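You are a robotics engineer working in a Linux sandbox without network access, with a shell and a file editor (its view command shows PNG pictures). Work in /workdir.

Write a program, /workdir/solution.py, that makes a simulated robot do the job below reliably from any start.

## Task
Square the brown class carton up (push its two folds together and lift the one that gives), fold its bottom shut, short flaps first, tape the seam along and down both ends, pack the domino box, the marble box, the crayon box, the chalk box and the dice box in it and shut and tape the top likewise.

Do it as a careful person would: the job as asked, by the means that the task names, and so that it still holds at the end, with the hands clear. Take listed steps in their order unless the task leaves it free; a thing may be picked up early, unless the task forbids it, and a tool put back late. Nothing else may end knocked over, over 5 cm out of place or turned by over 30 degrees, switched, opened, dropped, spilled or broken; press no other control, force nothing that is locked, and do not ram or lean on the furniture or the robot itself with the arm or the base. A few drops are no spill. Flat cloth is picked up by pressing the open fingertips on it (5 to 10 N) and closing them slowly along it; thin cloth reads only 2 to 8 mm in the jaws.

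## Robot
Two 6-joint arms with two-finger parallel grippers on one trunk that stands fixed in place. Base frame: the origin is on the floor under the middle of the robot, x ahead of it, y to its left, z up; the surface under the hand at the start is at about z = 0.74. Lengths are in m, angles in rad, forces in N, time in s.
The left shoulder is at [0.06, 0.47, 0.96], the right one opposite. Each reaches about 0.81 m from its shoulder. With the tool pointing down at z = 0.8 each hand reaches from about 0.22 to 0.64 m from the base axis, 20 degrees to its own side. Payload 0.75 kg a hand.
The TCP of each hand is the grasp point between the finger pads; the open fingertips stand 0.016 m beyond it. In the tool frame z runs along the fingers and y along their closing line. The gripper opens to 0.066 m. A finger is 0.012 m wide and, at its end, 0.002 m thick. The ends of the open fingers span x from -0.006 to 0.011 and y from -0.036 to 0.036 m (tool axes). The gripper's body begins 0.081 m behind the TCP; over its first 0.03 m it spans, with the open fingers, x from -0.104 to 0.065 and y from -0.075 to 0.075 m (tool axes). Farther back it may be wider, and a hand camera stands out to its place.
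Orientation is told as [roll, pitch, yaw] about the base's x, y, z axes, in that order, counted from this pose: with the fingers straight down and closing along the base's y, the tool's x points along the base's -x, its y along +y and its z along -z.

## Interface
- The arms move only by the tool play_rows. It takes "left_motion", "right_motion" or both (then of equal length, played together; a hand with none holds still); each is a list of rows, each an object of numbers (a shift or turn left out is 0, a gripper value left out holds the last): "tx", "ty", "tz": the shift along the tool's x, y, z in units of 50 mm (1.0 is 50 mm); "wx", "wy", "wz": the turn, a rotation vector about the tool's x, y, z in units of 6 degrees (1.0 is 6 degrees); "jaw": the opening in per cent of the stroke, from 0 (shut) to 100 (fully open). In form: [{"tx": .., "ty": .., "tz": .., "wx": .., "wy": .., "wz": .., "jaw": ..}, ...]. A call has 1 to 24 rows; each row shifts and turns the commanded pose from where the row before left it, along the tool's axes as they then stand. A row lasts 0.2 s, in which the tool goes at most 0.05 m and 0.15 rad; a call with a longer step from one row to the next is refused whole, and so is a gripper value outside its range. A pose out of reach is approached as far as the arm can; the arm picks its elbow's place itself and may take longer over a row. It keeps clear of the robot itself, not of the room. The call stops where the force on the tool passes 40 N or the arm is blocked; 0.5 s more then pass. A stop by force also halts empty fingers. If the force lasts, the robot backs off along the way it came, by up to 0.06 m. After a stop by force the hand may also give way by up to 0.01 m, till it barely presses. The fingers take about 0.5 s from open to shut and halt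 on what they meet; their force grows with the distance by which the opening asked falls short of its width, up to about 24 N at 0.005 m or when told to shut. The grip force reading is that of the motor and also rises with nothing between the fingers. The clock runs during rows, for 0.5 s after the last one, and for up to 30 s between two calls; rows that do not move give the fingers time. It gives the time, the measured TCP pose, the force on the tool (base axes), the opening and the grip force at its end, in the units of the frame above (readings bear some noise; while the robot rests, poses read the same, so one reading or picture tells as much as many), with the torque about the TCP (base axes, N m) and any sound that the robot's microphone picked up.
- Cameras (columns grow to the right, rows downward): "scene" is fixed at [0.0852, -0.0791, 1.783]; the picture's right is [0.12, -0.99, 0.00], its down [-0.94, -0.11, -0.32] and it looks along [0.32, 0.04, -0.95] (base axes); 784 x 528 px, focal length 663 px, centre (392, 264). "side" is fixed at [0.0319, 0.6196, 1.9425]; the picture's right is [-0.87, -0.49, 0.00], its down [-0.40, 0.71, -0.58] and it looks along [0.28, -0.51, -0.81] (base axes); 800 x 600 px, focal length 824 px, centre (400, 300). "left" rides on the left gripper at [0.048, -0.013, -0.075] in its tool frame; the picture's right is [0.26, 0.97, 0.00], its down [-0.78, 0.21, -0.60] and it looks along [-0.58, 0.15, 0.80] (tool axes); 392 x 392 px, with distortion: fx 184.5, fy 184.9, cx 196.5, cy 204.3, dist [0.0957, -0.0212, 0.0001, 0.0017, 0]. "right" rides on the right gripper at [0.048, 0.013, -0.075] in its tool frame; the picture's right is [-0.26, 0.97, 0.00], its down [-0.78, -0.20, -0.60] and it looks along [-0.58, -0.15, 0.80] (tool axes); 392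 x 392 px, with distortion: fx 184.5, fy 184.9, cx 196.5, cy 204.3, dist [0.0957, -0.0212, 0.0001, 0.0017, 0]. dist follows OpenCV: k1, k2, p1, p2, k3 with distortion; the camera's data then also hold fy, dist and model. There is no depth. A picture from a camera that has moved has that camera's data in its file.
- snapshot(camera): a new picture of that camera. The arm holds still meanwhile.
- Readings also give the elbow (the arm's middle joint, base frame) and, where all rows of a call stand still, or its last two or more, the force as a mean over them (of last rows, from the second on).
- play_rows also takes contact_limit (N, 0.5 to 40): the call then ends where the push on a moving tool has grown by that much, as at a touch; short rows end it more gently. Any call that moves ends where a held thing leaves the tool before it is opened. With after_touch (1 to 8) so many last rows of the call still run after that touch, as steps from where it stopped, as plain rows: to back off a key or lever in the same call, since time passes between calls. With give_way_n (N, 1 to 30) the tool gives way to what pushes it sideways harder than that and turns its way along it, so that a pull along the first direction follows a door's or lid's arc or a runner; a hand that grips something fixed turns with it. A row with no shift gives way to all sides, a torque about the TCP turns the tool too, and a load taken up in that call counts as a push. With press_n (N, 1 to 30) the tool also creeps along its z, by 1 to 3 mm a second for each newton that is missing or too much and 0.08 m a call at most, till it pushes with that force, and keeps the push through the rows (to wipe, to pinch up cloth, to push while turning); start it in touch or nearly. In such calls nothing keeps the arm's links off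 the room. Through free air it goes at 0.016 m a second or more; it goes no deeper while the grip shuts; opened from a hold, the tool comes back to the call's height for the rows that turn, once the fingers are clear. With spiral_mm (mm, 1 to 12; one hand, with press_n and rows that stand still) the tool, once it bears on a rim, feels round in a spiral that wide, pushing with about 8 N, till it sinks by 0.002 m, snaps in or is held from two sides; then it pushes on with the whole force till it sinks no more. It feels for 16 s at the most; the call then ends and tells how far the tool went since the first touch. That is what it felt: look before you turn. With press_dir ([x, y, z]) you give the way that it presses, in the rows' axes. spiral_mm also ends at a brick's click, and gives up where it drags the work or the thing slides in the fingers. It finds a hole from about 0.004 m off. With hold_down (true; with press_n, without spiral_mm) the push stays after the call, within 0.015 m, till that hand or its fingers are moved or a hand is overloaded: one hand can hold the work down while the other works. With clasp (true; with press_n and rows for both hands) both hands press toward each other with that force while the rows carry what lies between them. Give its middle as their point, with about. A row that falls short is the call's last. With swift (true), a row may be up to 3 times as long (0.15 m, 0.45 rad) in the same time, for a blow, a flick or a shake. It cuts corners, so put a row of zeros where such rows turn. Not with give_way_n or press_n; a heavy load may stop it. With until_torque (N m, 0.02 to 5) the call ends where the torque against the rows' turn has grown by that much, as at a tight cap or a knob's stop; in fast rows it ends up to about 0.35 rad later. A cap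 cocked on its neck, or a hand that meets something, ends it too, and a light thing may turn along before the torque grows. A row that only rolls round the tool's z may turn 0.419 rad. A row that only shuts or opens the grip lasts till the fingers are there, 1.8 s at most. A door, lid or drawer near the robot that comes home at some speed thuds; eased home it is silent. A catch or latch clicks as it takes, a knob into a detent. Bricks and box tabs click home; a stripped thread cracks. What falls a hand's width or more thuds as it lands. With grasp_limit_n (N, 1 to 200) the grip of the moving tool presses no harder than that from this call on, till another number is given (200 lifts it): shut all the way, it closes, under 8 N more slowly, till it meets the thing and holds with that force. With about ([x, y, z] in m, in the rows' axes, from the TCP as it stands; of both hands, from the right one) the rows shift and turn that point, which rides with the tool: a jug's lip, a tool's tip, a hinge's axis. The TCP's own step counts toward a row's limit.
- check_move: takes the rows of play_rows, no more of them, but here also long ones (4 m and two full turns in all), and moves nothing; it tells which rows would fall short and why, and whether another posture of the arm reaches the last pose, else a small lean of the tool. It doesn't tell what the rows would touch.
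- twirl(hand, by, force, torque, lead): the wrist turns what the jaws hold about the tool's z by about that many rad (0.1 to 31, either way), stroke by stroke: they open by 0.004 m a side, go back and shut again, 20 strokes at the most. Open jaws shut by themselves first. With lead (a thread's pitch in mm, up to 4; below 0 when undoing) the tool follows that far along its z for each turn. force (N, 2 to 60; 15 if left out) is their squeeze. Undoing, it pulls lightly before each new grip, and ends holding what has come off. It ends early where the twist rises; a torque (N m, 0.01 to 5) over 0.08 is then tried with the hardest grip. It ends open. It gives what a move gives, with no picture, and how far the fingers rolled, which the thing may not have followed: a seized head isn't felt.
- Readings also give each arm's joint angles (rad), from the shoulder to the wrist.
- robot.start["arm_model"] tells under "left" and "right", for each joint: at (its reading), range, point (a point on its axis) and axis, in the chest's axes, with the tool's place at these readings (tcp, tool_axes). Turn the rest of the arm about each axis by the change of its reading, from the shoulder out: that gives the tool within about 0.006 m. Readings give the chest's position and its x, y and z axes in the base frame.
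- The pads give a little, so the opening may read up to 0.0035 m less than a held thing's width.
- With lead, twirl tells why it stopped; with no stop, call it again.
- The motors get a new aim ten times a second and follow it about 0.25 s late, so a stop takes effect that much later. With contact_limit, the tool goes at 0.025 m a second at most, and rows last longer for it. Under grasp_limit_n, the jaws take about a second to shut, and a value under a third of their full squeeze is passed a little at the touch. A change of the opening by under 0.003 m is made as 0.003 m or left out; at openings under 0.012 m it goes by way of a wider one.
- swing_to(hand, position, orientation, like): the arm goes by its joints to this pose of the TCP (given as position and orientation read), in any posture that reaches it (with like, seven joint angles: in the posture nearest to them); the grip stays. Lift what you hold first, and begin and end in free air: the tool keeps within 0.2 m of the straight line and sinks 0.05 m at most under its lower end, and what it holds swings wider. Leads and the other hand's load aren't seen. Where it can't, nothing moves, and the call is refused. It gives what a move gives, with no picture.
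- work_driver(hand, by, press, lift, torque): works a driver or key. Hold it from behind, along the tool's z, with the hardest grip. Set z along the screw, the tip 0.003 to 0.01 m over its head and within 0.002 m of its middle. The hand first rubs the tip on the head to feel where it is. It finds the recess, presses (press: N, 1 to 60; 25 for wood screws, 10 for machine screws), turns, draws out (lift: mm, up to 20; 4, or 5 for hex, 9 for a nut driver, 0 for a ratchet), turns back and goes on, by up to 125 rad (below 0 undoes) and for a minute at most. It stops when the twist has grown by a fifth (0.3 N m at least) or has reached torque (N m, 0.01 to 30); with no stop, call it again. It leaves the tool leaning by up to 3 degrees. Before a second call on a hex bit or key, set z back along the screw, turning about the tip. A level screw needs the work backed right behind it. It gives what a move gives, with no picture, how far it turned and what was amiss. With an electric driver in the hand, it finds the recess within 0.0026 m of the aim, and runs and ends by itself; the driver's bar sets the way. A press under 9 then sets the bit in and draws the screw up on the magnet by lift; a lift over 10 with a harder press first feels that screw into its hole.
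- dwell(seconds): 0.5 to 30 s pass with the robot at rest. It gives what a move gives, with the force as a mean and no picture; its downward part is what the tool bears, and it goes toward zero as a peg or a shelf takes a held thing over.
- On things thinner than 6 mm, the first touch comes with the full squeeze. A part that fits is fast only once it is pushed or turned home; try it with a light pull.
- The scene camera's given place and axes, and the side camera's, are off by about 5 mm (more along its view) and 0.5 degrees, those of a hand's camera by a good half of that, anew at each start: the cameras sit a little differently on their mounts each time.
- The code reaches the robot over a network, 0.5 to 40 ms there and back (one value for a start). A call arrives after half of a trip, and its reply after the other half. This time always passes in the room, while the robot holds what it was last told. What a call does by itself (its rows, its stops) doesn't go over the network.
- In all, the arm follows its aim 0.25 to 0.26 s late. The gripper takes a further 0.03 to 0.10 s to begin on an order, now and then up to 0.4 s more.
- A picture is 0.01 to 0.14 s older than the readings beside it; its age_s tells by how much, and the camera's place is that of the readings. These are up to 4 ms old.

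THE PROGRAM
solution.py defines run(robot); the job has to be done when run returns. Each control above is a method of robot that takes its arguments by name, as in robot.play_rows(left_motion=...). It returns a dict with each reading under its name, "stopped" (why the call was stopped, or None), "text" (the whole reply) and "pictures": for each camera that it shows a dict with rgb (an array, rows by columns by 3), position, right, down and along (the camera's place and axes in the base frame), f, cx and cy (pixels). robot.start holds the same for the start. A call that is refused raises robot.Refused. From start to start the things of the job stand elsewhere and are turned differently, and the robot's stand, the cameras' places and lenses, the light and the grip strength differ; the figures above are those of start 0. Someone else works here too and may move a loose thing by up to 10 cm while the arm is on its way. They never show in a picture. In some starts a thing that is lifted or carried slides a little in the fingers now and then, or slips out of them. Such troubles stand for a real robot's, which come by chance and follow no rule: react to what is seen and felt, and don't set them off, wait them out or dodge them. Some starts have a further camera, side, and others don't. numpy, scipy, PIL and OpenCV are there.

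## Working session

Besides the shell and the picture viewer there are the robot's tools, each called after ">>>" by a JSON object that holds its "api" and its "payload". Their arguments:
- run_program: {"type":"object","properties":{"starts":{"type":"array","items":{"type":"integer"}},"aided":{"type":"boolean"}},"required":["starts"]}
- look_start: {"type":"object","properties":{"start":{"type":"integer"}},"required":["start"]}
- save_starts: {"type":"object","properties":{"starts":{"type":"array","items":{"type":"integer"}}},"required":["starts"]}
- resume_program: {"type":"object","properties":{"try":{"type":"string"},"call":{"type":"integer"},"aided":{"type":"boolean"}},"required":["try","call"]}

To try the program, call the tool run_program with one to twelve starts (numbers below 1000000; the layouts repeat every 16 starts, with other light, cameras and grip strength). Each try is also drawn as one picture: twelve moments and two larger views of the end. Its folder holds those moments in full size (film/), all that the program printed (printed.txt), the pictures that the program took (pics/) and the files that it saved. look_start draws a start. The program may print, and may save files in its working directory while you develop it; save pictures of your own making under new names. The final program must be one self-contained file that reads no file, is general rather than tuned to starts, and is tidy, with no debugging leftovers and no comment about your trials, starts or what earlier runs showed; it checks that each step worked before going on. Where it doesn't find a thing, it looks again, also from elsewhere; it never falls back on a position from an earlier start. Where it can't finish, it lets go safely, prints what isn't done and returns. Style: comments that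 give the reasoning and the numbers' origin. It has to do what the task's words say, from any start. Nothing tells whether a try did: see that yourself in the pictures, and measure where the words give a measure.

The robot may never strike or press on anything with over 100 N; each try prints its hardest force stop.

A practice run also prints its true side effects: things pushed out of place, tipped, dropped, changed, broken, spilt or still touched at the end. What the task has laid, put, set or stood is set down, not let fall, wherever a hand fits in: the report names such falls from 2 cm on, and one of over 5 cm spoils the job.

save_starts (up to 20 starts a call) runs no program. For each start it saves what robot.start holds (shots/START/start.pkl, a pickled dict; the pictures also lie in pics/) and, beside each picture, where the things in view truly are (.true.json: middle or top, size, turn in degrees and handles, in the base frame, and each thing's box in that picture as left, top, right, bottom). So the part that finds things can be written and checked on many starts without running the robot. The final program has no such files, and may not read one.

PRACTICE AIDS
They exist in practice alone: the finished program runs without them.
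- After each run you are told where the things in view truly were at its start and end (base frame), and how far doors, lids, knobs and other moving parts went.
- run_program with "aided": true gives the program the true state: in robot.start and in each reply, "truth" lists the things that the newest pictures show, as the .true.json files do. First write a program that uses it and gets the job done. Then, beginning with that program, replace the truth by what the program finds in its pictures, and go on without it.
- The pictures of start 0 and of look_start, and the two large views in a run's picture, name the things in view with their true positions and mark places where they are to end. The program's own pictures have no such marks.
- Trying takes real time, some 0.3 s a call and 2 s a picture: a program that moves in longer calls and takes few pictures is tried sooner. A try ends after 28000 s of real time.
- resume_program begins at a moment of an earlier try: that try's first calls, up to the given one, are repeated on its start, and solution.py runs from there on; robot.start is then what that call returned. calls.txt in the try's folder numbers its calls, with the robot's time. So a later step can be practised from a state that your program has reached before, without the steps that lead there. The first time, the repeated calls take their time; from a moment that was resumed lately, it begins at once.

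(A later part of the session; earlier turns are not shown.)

View /workdir/v/all0.png

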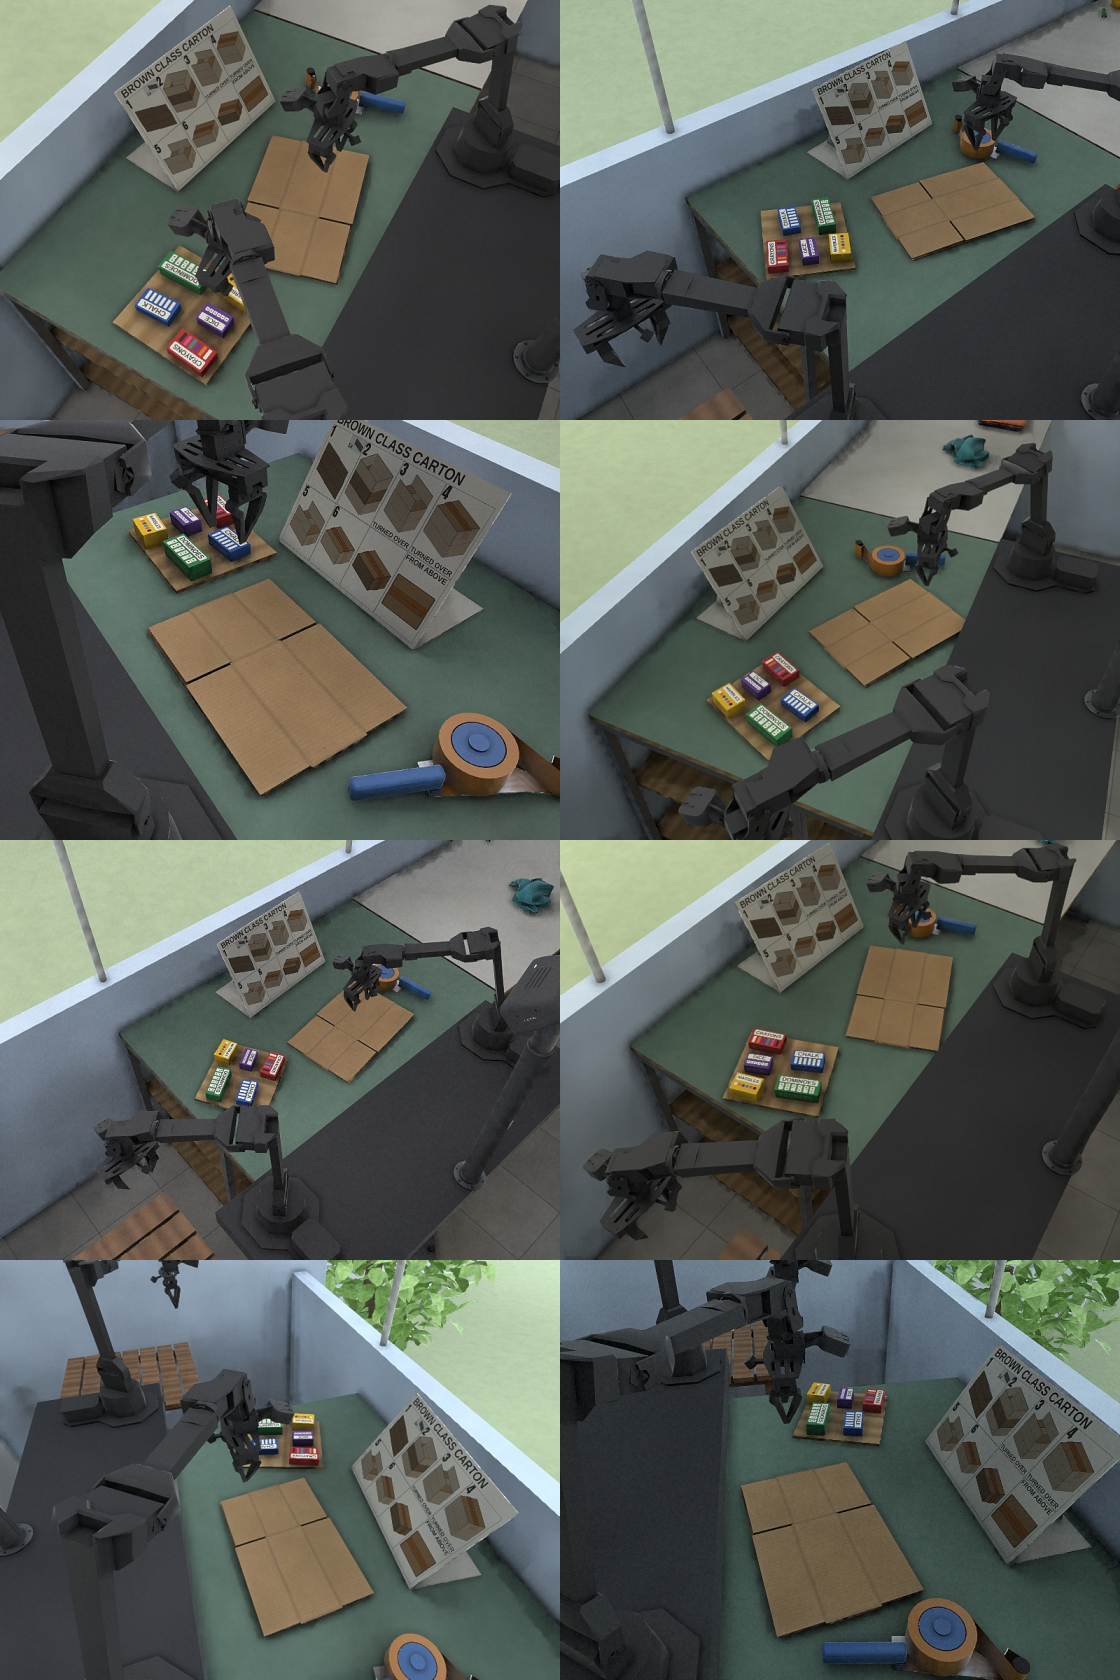

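View /workdir/v/all1.png

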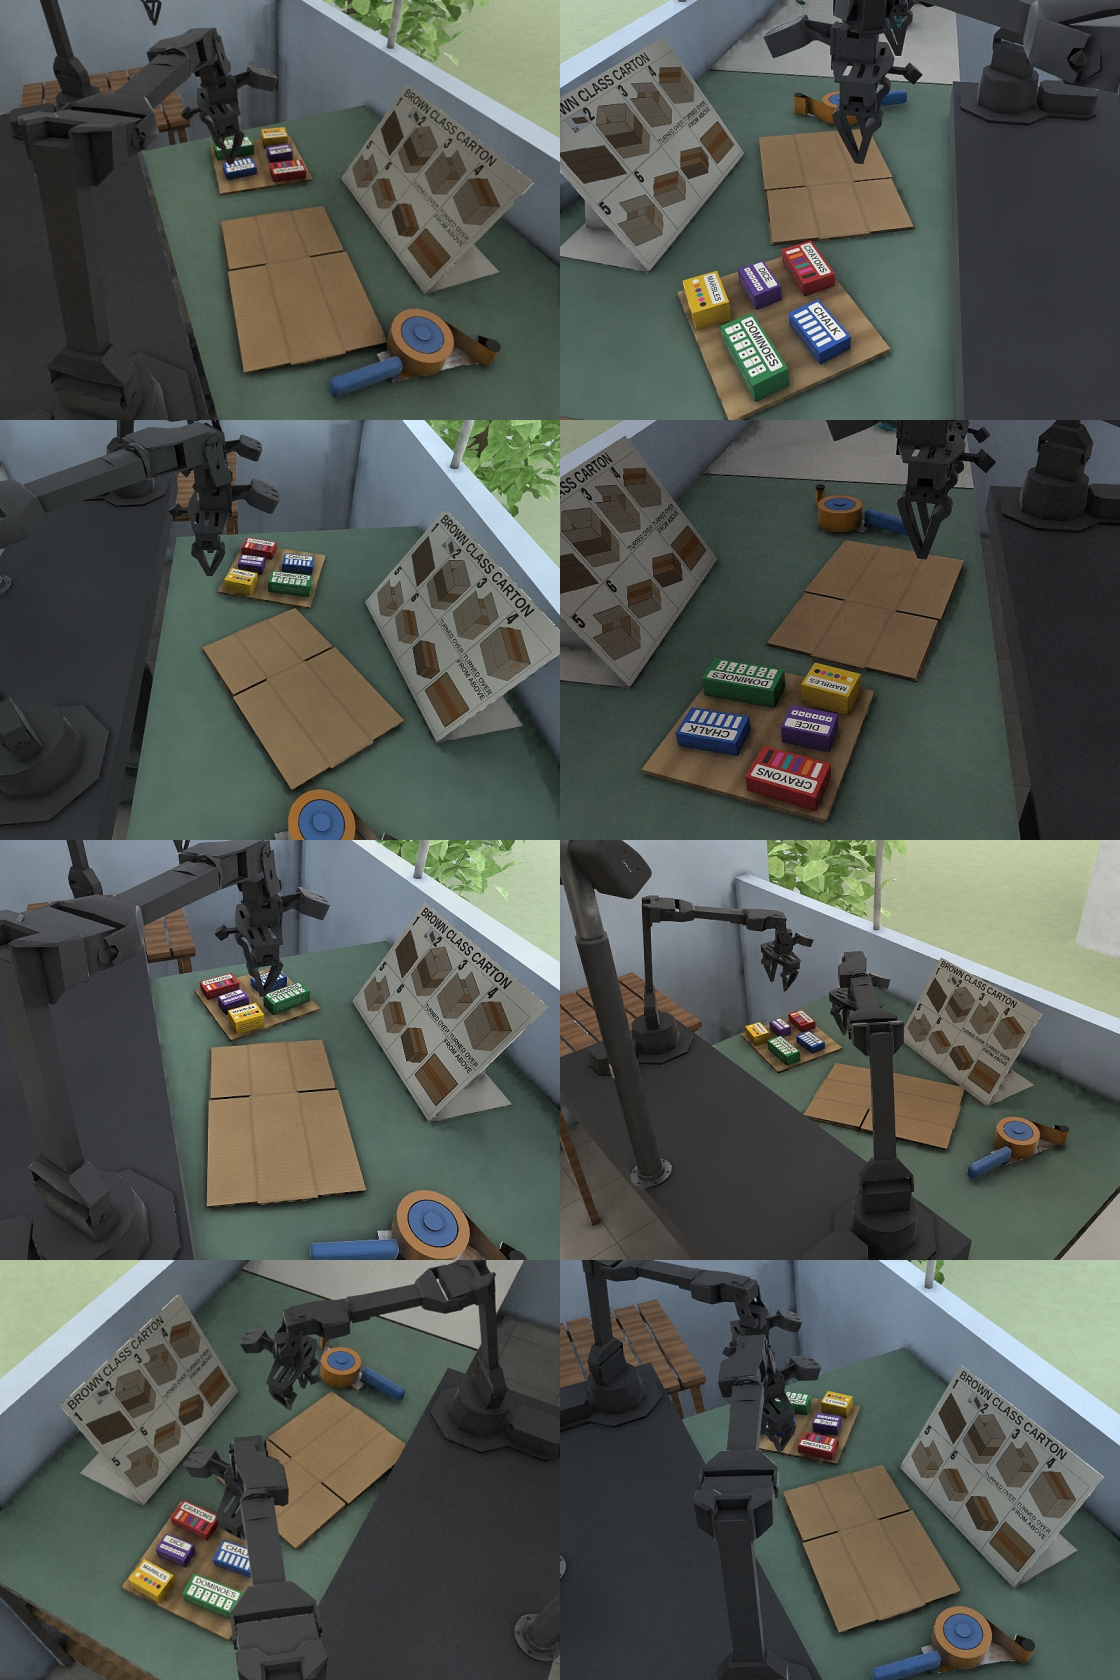

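```bash
cd /workdir; python3 -c "
import pickle, cv2, numpy as np
def im(s,c): return pickle.load(open(f'shots/{s}/start.pkl','rb'))['pictures'][c]['rgb'][:,:,::-1]
a=cv2.resize(im(2,'side')[0:340,390:750],None,fx=3,fy=3,interpolation=cv2.INTER_CUBIC)
cv2.imwrite('v/a.png',a)
L=[]
for s,c,(x,y) in [(2,'side',(480,400)),(7,'side',(360,400)),(8,'side',(440,400)),(14,'scene',(464,328)),(11,'scene',(400,0)),(6,'scene',(420,0))]:
    L.append(cv2.resize(im(s,c)[y:y+200,x:x+320],None,fx=2.2,fy=2.2,interpolation=cv2.INTER_CUBIC))
cv2.imwrite('v/b.png',np.vstack([np.hstack(L[i*2:i*2+2]) for i in range(3)]))
"
```

```text
(no output)
```

View /workdir/v/a.png

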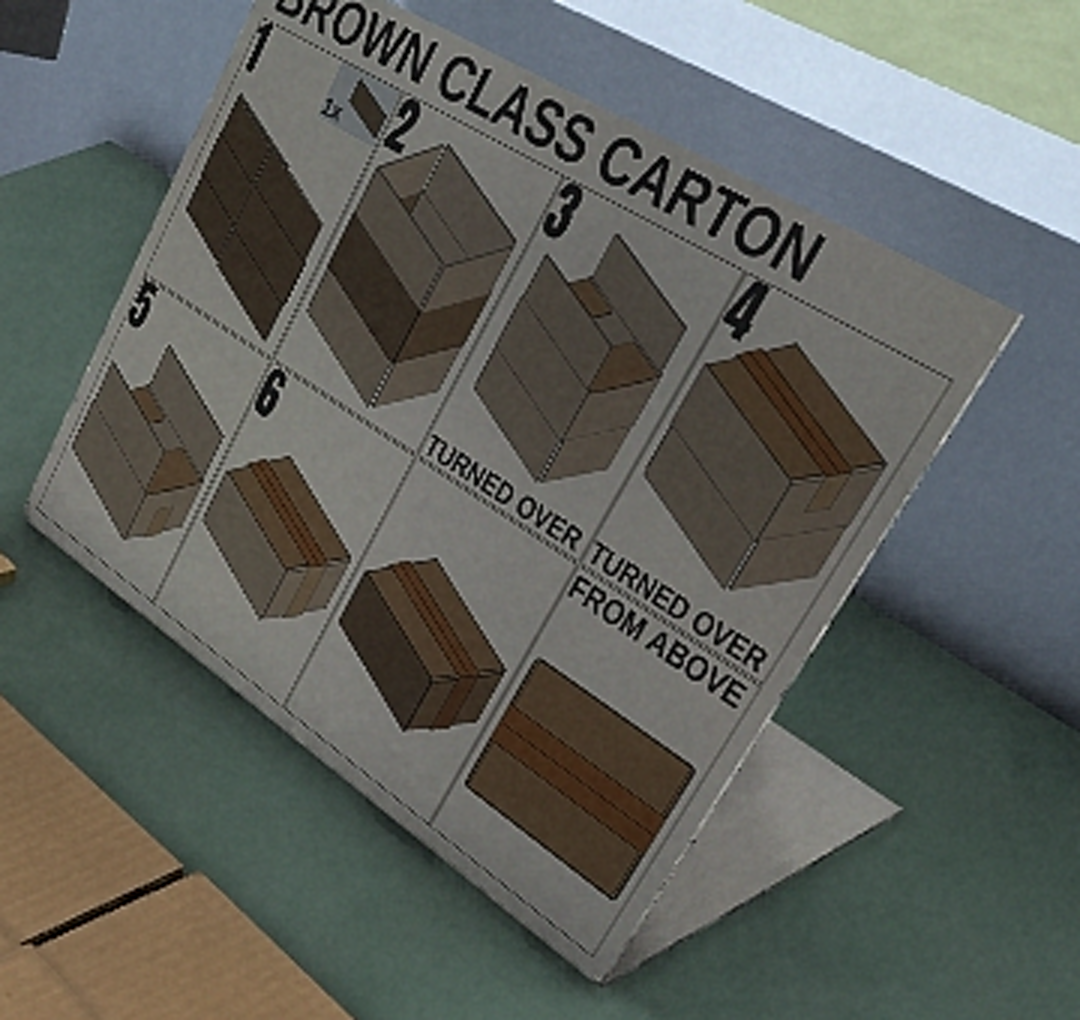

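View /workdir/v/b.png

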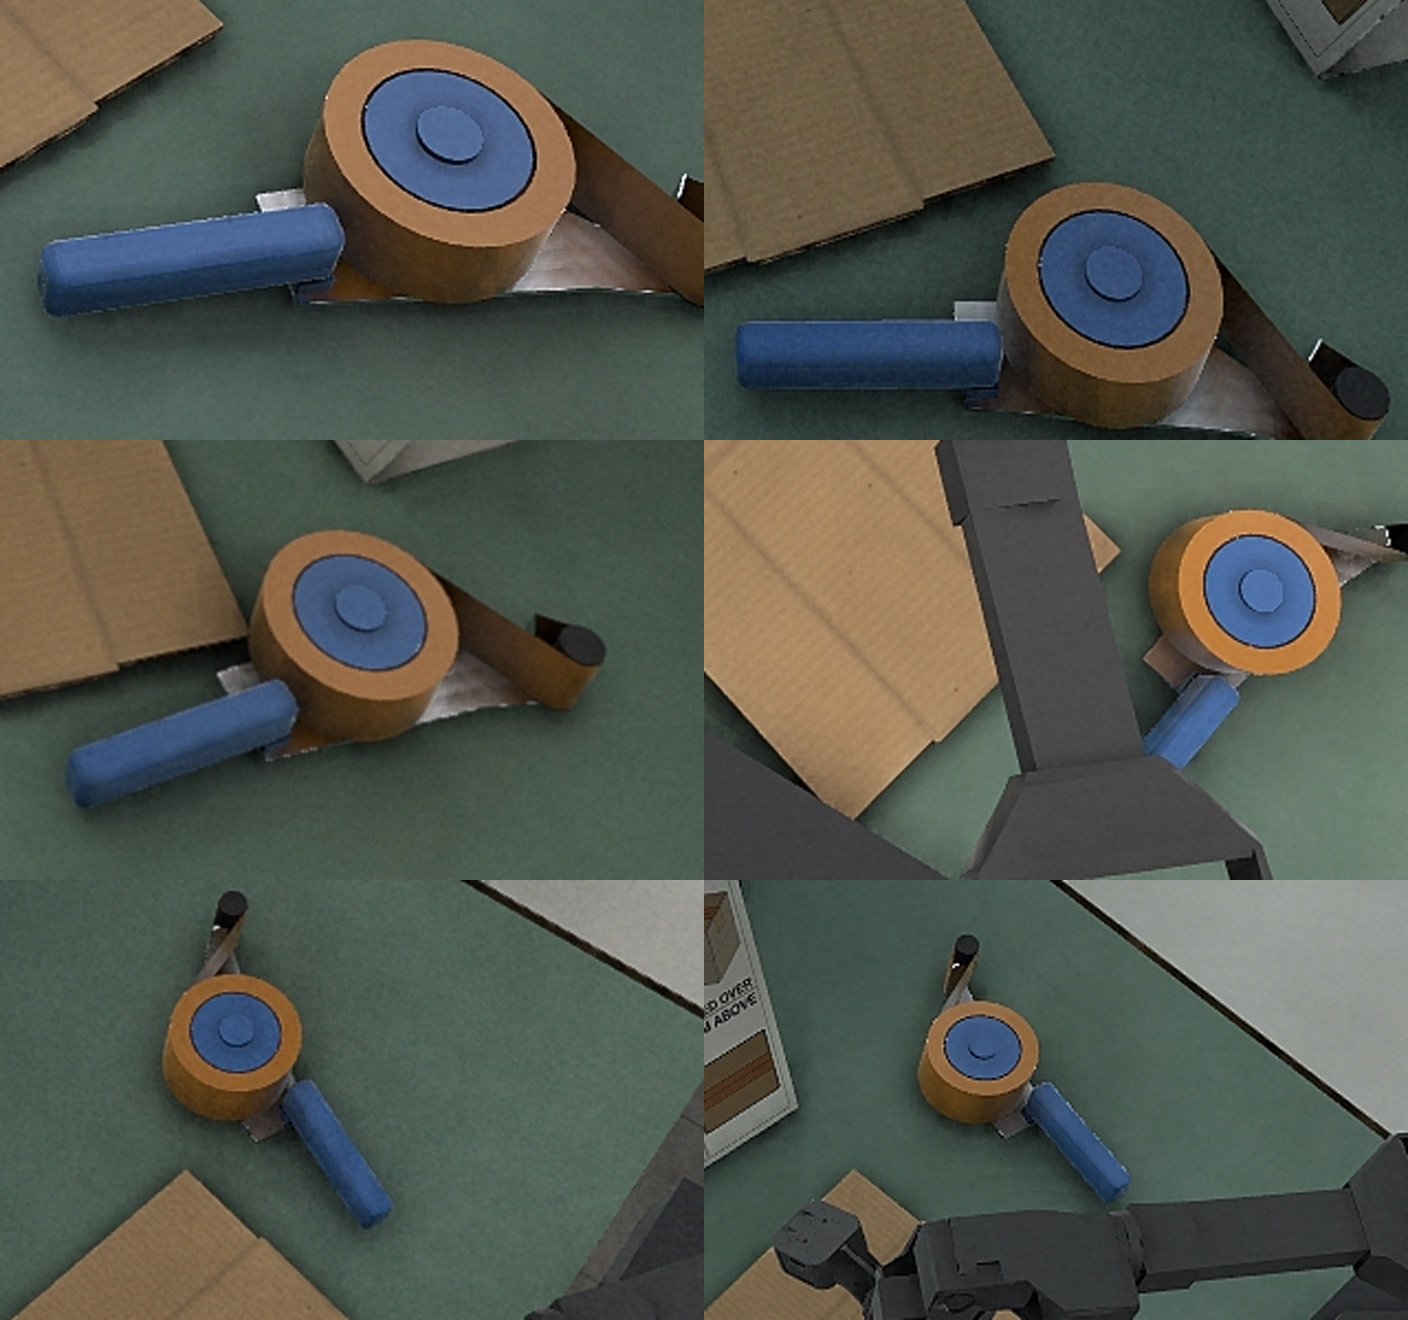

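```bash
cd /workdir; cat > solution.py <<'EOF'
import numpy as np, json, os, time
from scipy.spatial.transform import Rotation as Rot
R0=np.diag([-1.,1,-1])
def pose(r,h):
    return np.array(r[h+'_position']), Rot.from_euler('xyz',r[h+'_orientation']).as_matrix()@R0
def rows(p,R,p1,R1,step=0.04,ang=0.13):
    w=Rot.from_matrix(R.T@R1).as_rotvec()
    n=int(max(1,np.ceil(np.linalg.norm(p1-p)/step),np.ceil(np.linalg.norm(w)/ang)))
    out=[]
    for i in range(n):
        Ri=R@Rot.from_rotvec(w*i/n).as_matrix()
        t=Ri.T@(p1-p)/n/0.05; ww=w/n/np.radians(6)
        out.append(dict(tx=t[0],ty=t[1],tz=t[2],wx=ww[0],wy=ww[1],wz=ww[2]))
    return out
def run(robot):
    print(os.getcwd(), os.listdir('.'), os.path.exists('/workdir/shots'))
    print([x for x in dir(robot) if not x.startswith('_')])
    r=robot.start
    print(r.keys())
    print(json.dumps(r['truth']))
    t=time.time()
    p,R=pose(r,'right')
    p1=np.array([0.42,-0.45,0.95])
    r=robot.play_rows(right_motion=rows(p,R,p1,R0))
    print(time.time()-t); print(r['text']); print(r.keys(), r['pictures'].keys())
    for i in range(3):
        t=time.time()
        r=robot.play_rows(right_motion=[{'tx':0}])
        print(time.time()-t,r['time_s'],r['right_position'],r['right_orientation'],r['right_contact_force'])
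    t=time.time()
    r=robot.snapshot(camera='right'); print(time.time()-t, r.keys()); print(r['text'])
    print(json.dumps(r['truth']))
    r=robot.check_move(right_motion=[{'tx':-10}]); print(r)
    for d in [(0,0,1),(0,0,-1),(1,0,0),(-1,0,0),(0,1,0),(0,-1,0)]:
        r=robot.play_rows(right_motion=[{'tx':d[0]*.5,'ty':d[1]*.5,'tz':d[2]*.5}]*2)
        print(d,r['time_s'],r['right_position'],r['right_orientation'],r['right_contact_force'])
    r=robot.play_rows(right_motion=[{'tz':.5,'tx':-.5}]*4)
    r=robot.snapshot(camera='right')
    r=robot.snapshot(camera='scene')
    r=robot.dwell(seconds=0.5); print(r['text'])
EOF
```

```text
(no output)
```

>>> {"api": "run_program", "payload": {"starts": [2], "aided": true}}

```text
start 2: the program ran to its end; ended at 12 s after 16 calls; force stops 0; side effects: none; picture: runs/002_start2/film.png
truly, at the start (base frame, m): domino box middle [0.423, 0.085, 0.767], turned -89.0 degrees; brown class carton inside top [0.354, -0.165, 0.828], turned -92.0 degrees; marble box middle [0.402, 0.218, 0.768], turned -96.0 degrees; crayon box middle [0.572, 0.209, 0.763], turned -94.0 degrees; chalk box middle [0.523, 0.081, 0.762], turned -87.0 degrees; dice box middle [0.486, 0.21, 0.765], turned -90.0 degrees; brown class carton left wall middle [0.399, -0.131, 0.749], turned to 2.0 degrees (shut 90.0, open 0.0); brown class carton front bottom flap middle [0.304, -0.163, 0.742], turned to 0.0 degrees (shut 90.0, open 0.0); brown class carton left bottom flap middle [0.309, -0.128, 0.749], turned to 0.0 degrees (shut 90.0, open 0.0); brown class carton back wall middle [0.392, -0.336, 0.752], turned to 178.0 degrees (shut 90.0, open 0.0); brown class carton back bottom flap middle [0.298, -0.333, 0.752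], turned to 0.0 degrees (shut 90.0, open 0.0); brown class carton left top flap middle [0.489, -0.134, 0.749], turned to 0.0 degrees (shut 90.0, open 0.0); brown class carton front top flap middle [0.492, -0.17, 0.742], turned to 0.0 degrees (shut 90.0, open 0.0); brown class carton right wall middle [0.391, -0.371, 0.745], turned to 2.0 degrees (shut 90.0, open 0.0); brown class carton back top flap middle [0.486, -0.339, 0.752], turned to 0.0 degrees (shut 90.0, open 0.0); brown class carton right bottom flap middle [0.301, -0.368, 0.745], turned to -0.0 degrees (shut 90.0, open 0.0)
truly, at the end (base frame, m): domino box middle [0.423, 0.085, 0.767], turned -89.0 degrees; brown class carton inside top [0.354, -0.165, 0.828], turned -92.0 degrees; marble box middle [0.402, 0.218, 0.768], turned -96.0 degrees; crayon box middle [0.572, 0.209, 0.763], turned -94.0 degrees; chalk box middle [0.523, 0.081, 0.762], turned -87.0 degrees; dice box middle [0.486, 0.21, 0.765], turned -90.0 degrees; brown class carton right top flap middle [0.481, -0.374, 0.745], turned to -0.0 degrees (shut 90.0, open 0.0); brown class carton back top flap middle [0.486, -0.339, 0.752], turned to 0.0 degrees (shut 90.0, open 0.0); blue tape gun middle [0.495, -0.571, 0.769], turned -26.0 degrees; brown class carton right wall middle [0.391, -0.371, 0.745], turned to 2.0 degrees (shut 90.0, open 0.0); brown class carton back wall middle [0.392, -0.336, 0.752], turned to 178.0 degrees (shut 90.0, open 0.0); brown class carton right bottom flap middle [0.301, -0.368, 0.745], turned to -0.0 degrees (shut 90.0, open 0.0); brown class carton back bottom flap middle [0.298, -0.333, 0.752], turned to 0.0 degrees (shut 90.0, open 0.0); brown class carton front top flap middle [0.492, -0.17, 0.742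], turned to 0.0 degrees (shut 90.0, open 0.0); brown class carton left top flap middle [0.489, -0.134, 0.749], turned to 0.0 degrees (shut 90.0, open 0.0); brown class carton left wall middle [0.399, -0.131, 0.749], turned to 2.0 degrees (shut 90.0, open 0.0)
truly, parts that move: brown class carton left wall turns from 90 (shut) to 0 (open) degrees: 2 at the start, 2 to 2 on the way, 2 at the end; brown class carton front bottom flap turns from 90 (shut) to 0 (open) degrees: 0 at the start, 0 to 0 on the way, 0 at the end; brown class carton left bottom flap turns from 90 (shut) to 0 (open) degrees: 0 at the start, 0 to 0 on the way, 0 at the end; brown class carton back wall turns from 90 (shut) to 0 (open) degrees: 178 at the start, 178 to 178 on the way, 178 at the end; brown class carton back bottom flap turns from 90 (shut) to 0 (open) degrees: 0 at the start, 0 to 0 on the way, 0 at the end; brown class carton left top flap turns from 90 (shut) to 0 (open) degrees: 0 at the start, 0 to 0 on the way, 0 at the end; brown class carton front top flap turns from 90 (shut) to 0 (open) degrees: 0 at the start, 0 to 0 on the way, 0 at the end; brown class carton right wall turns from 90 (shut) to 0 (open) degrees: 2 at the start, 2 to 2 on the way, 2 at the end
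foot_top_z': [0.74, 0.798], 'handles': [[0.404, -0.545, 0.769]]}, {'name': 'brown class carton right bottom flap', 'centre': [0.301, -0.368, 0.745], 'handles': [[0.267, -0.339, 0.744]], 'moves': 'turns', 'axis': [0.04, 1.0, -0.03], 'pivot': [0.344, -0.369, 0.745], 'now': -0.0, 'shut_open': [90.0, 0.0]}, {'name': 'brown class carton back bottom flap', 'centre': [0.298, -0.333, 0.752], 'handles': [[0.262, -0.37, 0.752]], 'moves': 'turns', 'axis': [-0.04, -1.0, 0.0], 'pivot': [0.341, -0.334, 0.752], 'now': 0.0, 'shut_open': [90.0, 0.0]}, {'name': 'brown class carton front top flap', 'centre': [0.492, -0.17, 0.742], 'handles': [[0.527, -0.171, 0.742]], 'moves': 'turns', 'axis': [-0.04, -1.0, 0.0], 'pivot': [0.449, -0.168, 0.742], 'now': 0.0, 'shut_open': [90.0, 0.0]}, {'name': 'brown class carton front bottom flap', 'centre': [0.304, -0.163, 0.742], 'handles': [[0.271, -0.123, 0.742]], 'moves': 'turns', 'axis': [0.04, 1.0, 0.0], 'pivot': [0.347, -0.164, 0.742], 'now': 0.0, 'shut_open': [90.0, 0.0]}, {'name': 'brown class carton left wall', 'centre': [0.399, -0.131, 0.749], 'moves': 'turns', 'axis': [-1.0, 0.04, 0.0], 'pivot': [0.396, -0.216, 0.75], 'now': 2.0, 'shut_open': [90.0, 0.0]}], 'pictures': {}}
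(0, 0, 1) 5.1 [0.4214, -0.4476, 0.904] [0.01, -0.011, 0.0] [-0.1, -0.3, 1.4]
(0, 0, -1) 6.0 [0.4171, -0.4482, 0.9413] [0.009, 0.017, 0.0] [0.6, 0.4, -1.6]
(1, 0, 0) 6.9 [0.3719, -0.4472, 0.9485] [0.009, 0.005, 0.002] [2.3, 0.3, 0.8]
(-1, 0, 0) 7.8 [0.4181, -0.4465, 0.9508] [0.01, -0.003, 0.002] [-2.7, -0.5, 0.2]
(0, 1, 0) 8.7 [0.4179, -0.3981, 0.9509] [0.009, -0.003, 0.004] [-2.8, -0.7, -0.4]
(0, -1, 0) 9.7 [0.4217, -0.448, 0.9473] [0.009, 0.007, -0.001] [2.1, 0.2, 0.6]
time_s: 12.0
left_position: [0.3408, 0.6966, 0.971]
left_orientation: [-0.019, 0.024, 0.002]
left_contact_force: [-1.1, -0.6, -0.7]
left_mean force: [-0.72, -0.74, -0.26]
left_torque: [0.02, -0.05, 0.02]
left_grip_width: 0.066
left_finger_force: 0.1
left_joint angles: [-0.679, 0.068, 0.0, 1.791, -0.002, 1.316, -0.677]
left_elbow: [0.1221, 0.5201, 1.255]
right_position: [0.5173, -0.4446, 0.8515]
right_orientation: [0.009, 0.005, 0.002]
right_contact_force: [-1.9, 0.2, 0.1]
right_mean force: [-2.76, -0.14, 0.56]
right_torque: [-0.03, 0.07, 0.0]
right_grip_width: 0.066
right_finger_force: 0.0
right_joint angles: [0.051, 0.499, 0.0, 1.571, 0.01, 1.077, 0.042]
right_elbow: [0.2559, -0.4601, 1.1951]
chest position: [-0.0001, 0.0, 0.9602]
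chest axes: [[1.0, 0.0, 0.0], [0.0, 1.0, 0.0], [0.0, 0.0, 1.0]]
```

```bash
cd /workdir; ls -R runs/002_start2; cat runs/002_start2/calls.txt | cut -c1-200; cut -c1-700 runs/002_start2/printed.txt | head -60
```

```text
runs/002_start2:
calls.txt
film
film.png
pics
printed.txt
solution.py

runs/002_start2/film:
00_0s.png
01_0s.png
02_5s.png
03_5s.png
04_5s.png
05_11s.png
06_11s.png
07_11s.png
08_11s.png
09_11s.png
10_12s.png
11_12s.png

runs/002_start2/pics:
000_left.json
000_left.png
000_right.json
000_right.png
000_scene.json
000_scene.png
000_side.json
000_side.png
005_right.json
005_right.png
016_right.json
016_right.png
017_scene.json
017_scene.png
1 1.9 s play_rows
2 2.7 s play_rows
3 3.4 s play_rows
4 4.1 s play_rows
5 4.1 s snapshot
6 4.1 s check_move
7 5.1 s play_rows
8 6.0 s play_rows
9 6.9 s play_rows
10 7.8 s play_rows
11 8.7 s play_rows
12 9.7 s play_rows
13 11.0 s play_rows
14 11.0 s snapshot
15 11.0 s snapshot
16 12.0 s dwell
/workdir/runs/002_start2 ['.link', 'solution.py', 'printed.txt', 'pics'] True
['Refused', 'start']
dict_keys(['stopped', 'text', 'time_s', 'left_position', 'left_orientation', 'left_contact_force', 'left_torque', 'left_grip_width', 'left_finger_force', 'left_joint angles', 'left_elbow', 'right_position', 'right_orientation', 'right_contact_force', 'right_torque', 'right_grip_width', 'right_finger_force', 'right_joint angles', 'right_elbow', 'chest position', 'chest axes', 'truth', 'pictures', 'arm_model'])
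[{"name": "domino box", "centre": [0.423, 0.085, 0.767], "size": [0.115, 0.05, 0.036], "yaw": -89.0, "tilt": 0, "foot_top_z": [0.749, 0.785]}, {"name": "brown class carton inside", "top": [0.354, -0.165, 0.828], "size": [0.228, 0.158], "yaw": -92.0}, {"name": "marble box", "centre": [0.402, 0.218, 0.768], "size": [0.075, 0.054, 0.038], "yaw": -96.0, "tilt": 0, "foot_top_z": [0.749, 0.787]}, {"name": "crayon box", "centre": [0.572, 0.209, 0.763], "size": [0.095, 0.055, 0.028], "yaw": -94.0, "tilt": 0, "foot_top_z": [0.749, 0.777]}, {"name": "chalk box", "centre": [0.523, 0.081, 0.762], "size": [0.088, 0.052, 0.026], "yaw": -87.0, "tilt": 0, "foot_top_z": [0.749, 0.775]}, {"name": "dice box", 
0.7169647216796875
time_s: 1.9
left_position: [0.3404, 0.6965, 0.9704]
left_orientation: [-0.019, 0.026, 0.002]
left_contact_force: [-0.7, 0.1, 0.4]
left_torque: [0.03, -0.09, 0.02]
left_grip_width: 0.066
left_finger_force: 0.1
left_joint angles: [-0.679, 0.066, 0.0, 1.794, -0.002, 1.314, -0.677]
left_elbow: [0.1221, 0.5201, 1.255]
right_position: [0.4211, -0.4482, 0.9542]
right_orientation: [0.009, -0.009, -0.002]
right_contact_force: [0.0, 0.3, 1.2]
right_torque: [0.01, 0.04, -0.01]
right_grip_width: 0.066
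right_finger_force: 0.0
right_joint angles: [0.056, 0.063, 0.0, 1.855, 0.009, 1.216, 0.052]
right_elbow: [0.138, -0.466, 1.2558]
right joints allow a turn about the tool's z of: [2.967, -2.967]
chest position: [-0.0001, 0.0, 0.9602]
chest axes: [[1.0, 0.0, 0.0], [0.0, 1.0, 0.0], [0.0, 0.0, 1.0]]
dict_keys(['stopped', 'text', 'time_s', 'left_position', 'left_orientation', 'left_contact_force', 'left_torque', 'left_grip_width', 'left_finger_force', 'left_joint angles', 'left_elbow', 'right_position', 'right_orientation', 'right_contact_force', 'right_torque', 'right_grip_width', 'right_finger_force', 'right_joint angles', 'right_elbow', "right joints allow a turn about the tool's z of", 'chest position', 'chest axes', 'truth', 'pictures']) dict_keys([])
0.2461378574371338 2.7 [0.4211, -0.448, 0.9538] [0.009, -0.009, 0.0] [0.0, -0.7, 1.1]
0.23670220375061035 3.4 [0.421, -0.448, 0.9537] [0.009, -0.009, 0.0] [0.8, 0.1, 0.8]
0.24567365646362305 4.1 [0.4211, -0.448, 0.9534] [0.009, -0.009, 0.0] [0.2, -0.5, 2.0]
0.3594992160797119 dict_keys(['stopped', 'text', 'taken', 'truth', 'pictures'])
taken
[{"name": "domino box", "centre": [0.423, 0.085, 0.767], "size": [0.115, 0.05, 0.036], "yaw": -89.0, "tilt": 0, "foot_top_z": [0.749, 0.785]}, {"name": "brown class carton inside", "top": [0.354, -0.165, 0.828], "size": [0.228, 0.158], "yaw": -92.0}, {"name": "marble box", "centre": [0.402, 0.218, 0.768], "size": [0.075, 0.054, 0.038], "yaw": -96.0, "tilt": 0, "foot_top_z": [0.749, 0.787]}, {"name": "crayon box", "centre": [0.572, 0.209, 0.763], "size": [0.095, 0.055, 0.028], "yaw": -94.0, "tilt": 0, "foot_top_z": [0.749, 0.777]}, {"name": "chalk box", "centre": [0.523, 0.081, 0.762], "size": [0.088, 0.052, 0.026], "yaw": -87.0, "tilt": 0, "foot_top_z": [0.749, 0.775]}, {"name": "dice box",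 
{'stopped': None, 'text': 'right hand would fall short: row 1 (row 1: the arm is stretched; short by 0.284 m and 0.0 rad; no clear posture reaches the last pose from here)', 'right hand would fall short': 'row 1 (row 1: the arm is stretched; short by 0.284 m and 0.0 rad; no clear posture reaches the last pose from here)', 'truth': [{'name': 'domino box', 'centre': [0.423, 0.085, 0.767], 'size': [0.115, 0.05, 0.036], 'yaw': -89.0, 'tilt': 0, 'foot_top_z': [0.749, 0.785]}, {'name': 'brown class carton inside', 'top': [0.354, -0.165, 0.828], 'size': [0.228, 0.158], 'yaw': -92.0}, {'name': 'marble box', 'centre': [0.402, 0.218, 0.768], 'size': [0.075, 0.054, 0.038], 'yaw': -96.0, 'tilt': 0, 'foo
(0, 0, 1) 5.1 [0.4214, -0.4476, 0.904] [0.01, -0.011, 0.0] [-0.1, -0.3, 1.4]
(0, 0, -1) 6.0 [0.4171, -0.4482, 0.9413] [0.009, 0.017, 0.0] [0.6, 0.4, -1.6]
(1, 0, 0) 6.9 [0.3719, -0.4472, 0.9485] [0.009, 0.005, 0.002] [2.3, 0.3, 0.8]
(-1, 0, 0) 7.8 [0.4181, -0.4465, 0.9508] [0.01, -0.003, 0.002] [-2.7, -0.5, 0.2]
(0, 1, 0) 8.7 [0.4179, -0.3981, 0.9509] [0.009, -0.003, 0.004] [-2.8, -0.7, -0.4]
(0, -1, 0) 9.7 [0.4217, -0.448, 0.9473] [0.009, 0.007, -0.001] [2.1, 0.2, 0.6]
time_s: 12.0
left_position: [0.3408, 0.6966, 0.971]
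left_orientation: [-0.019, 0.024, 0.002]
left_contact_force: [-1.1, -0.6, -0.7]
left_mean force: [-0.72, -0.74, -0.26]
left_torque: [0.02, -0.05, 0.02]
left_grip_width: 0.066
left_finger_force: 0.1
left_joint angles: [-0.679, 0.068, 0.0, 1.791, -0.002, 1.316, -0.677]
left_elbow: [0.1221, 0.5201, 1.255]
right_position: [0.5173, -0.4446, 0.8515]
right_orientation: [0.009, 0.005, 0.002]
right_contact_force: [-1.9, 0.2, 0.1]
right_mean force: [-2.76, -0.14, 0.56]
right_torque: [-0.03, 0.07, 0.0]
right_grip_width: 0.066
right_finger_force: 0.0
right_joint angles: [0.051, 0.499, 0.0, 1.571, 0.01, 1.077, 0.042]
right_elbow: [0.2559, -0.4601, 1.1951]
chest position: [-0.0001, 0.0, 0.9602]
chest axes: [[1.0, 0.0, 0.0], [0.0, 1.0, 0.0], [0.0, 0.0, 1.0]]
```

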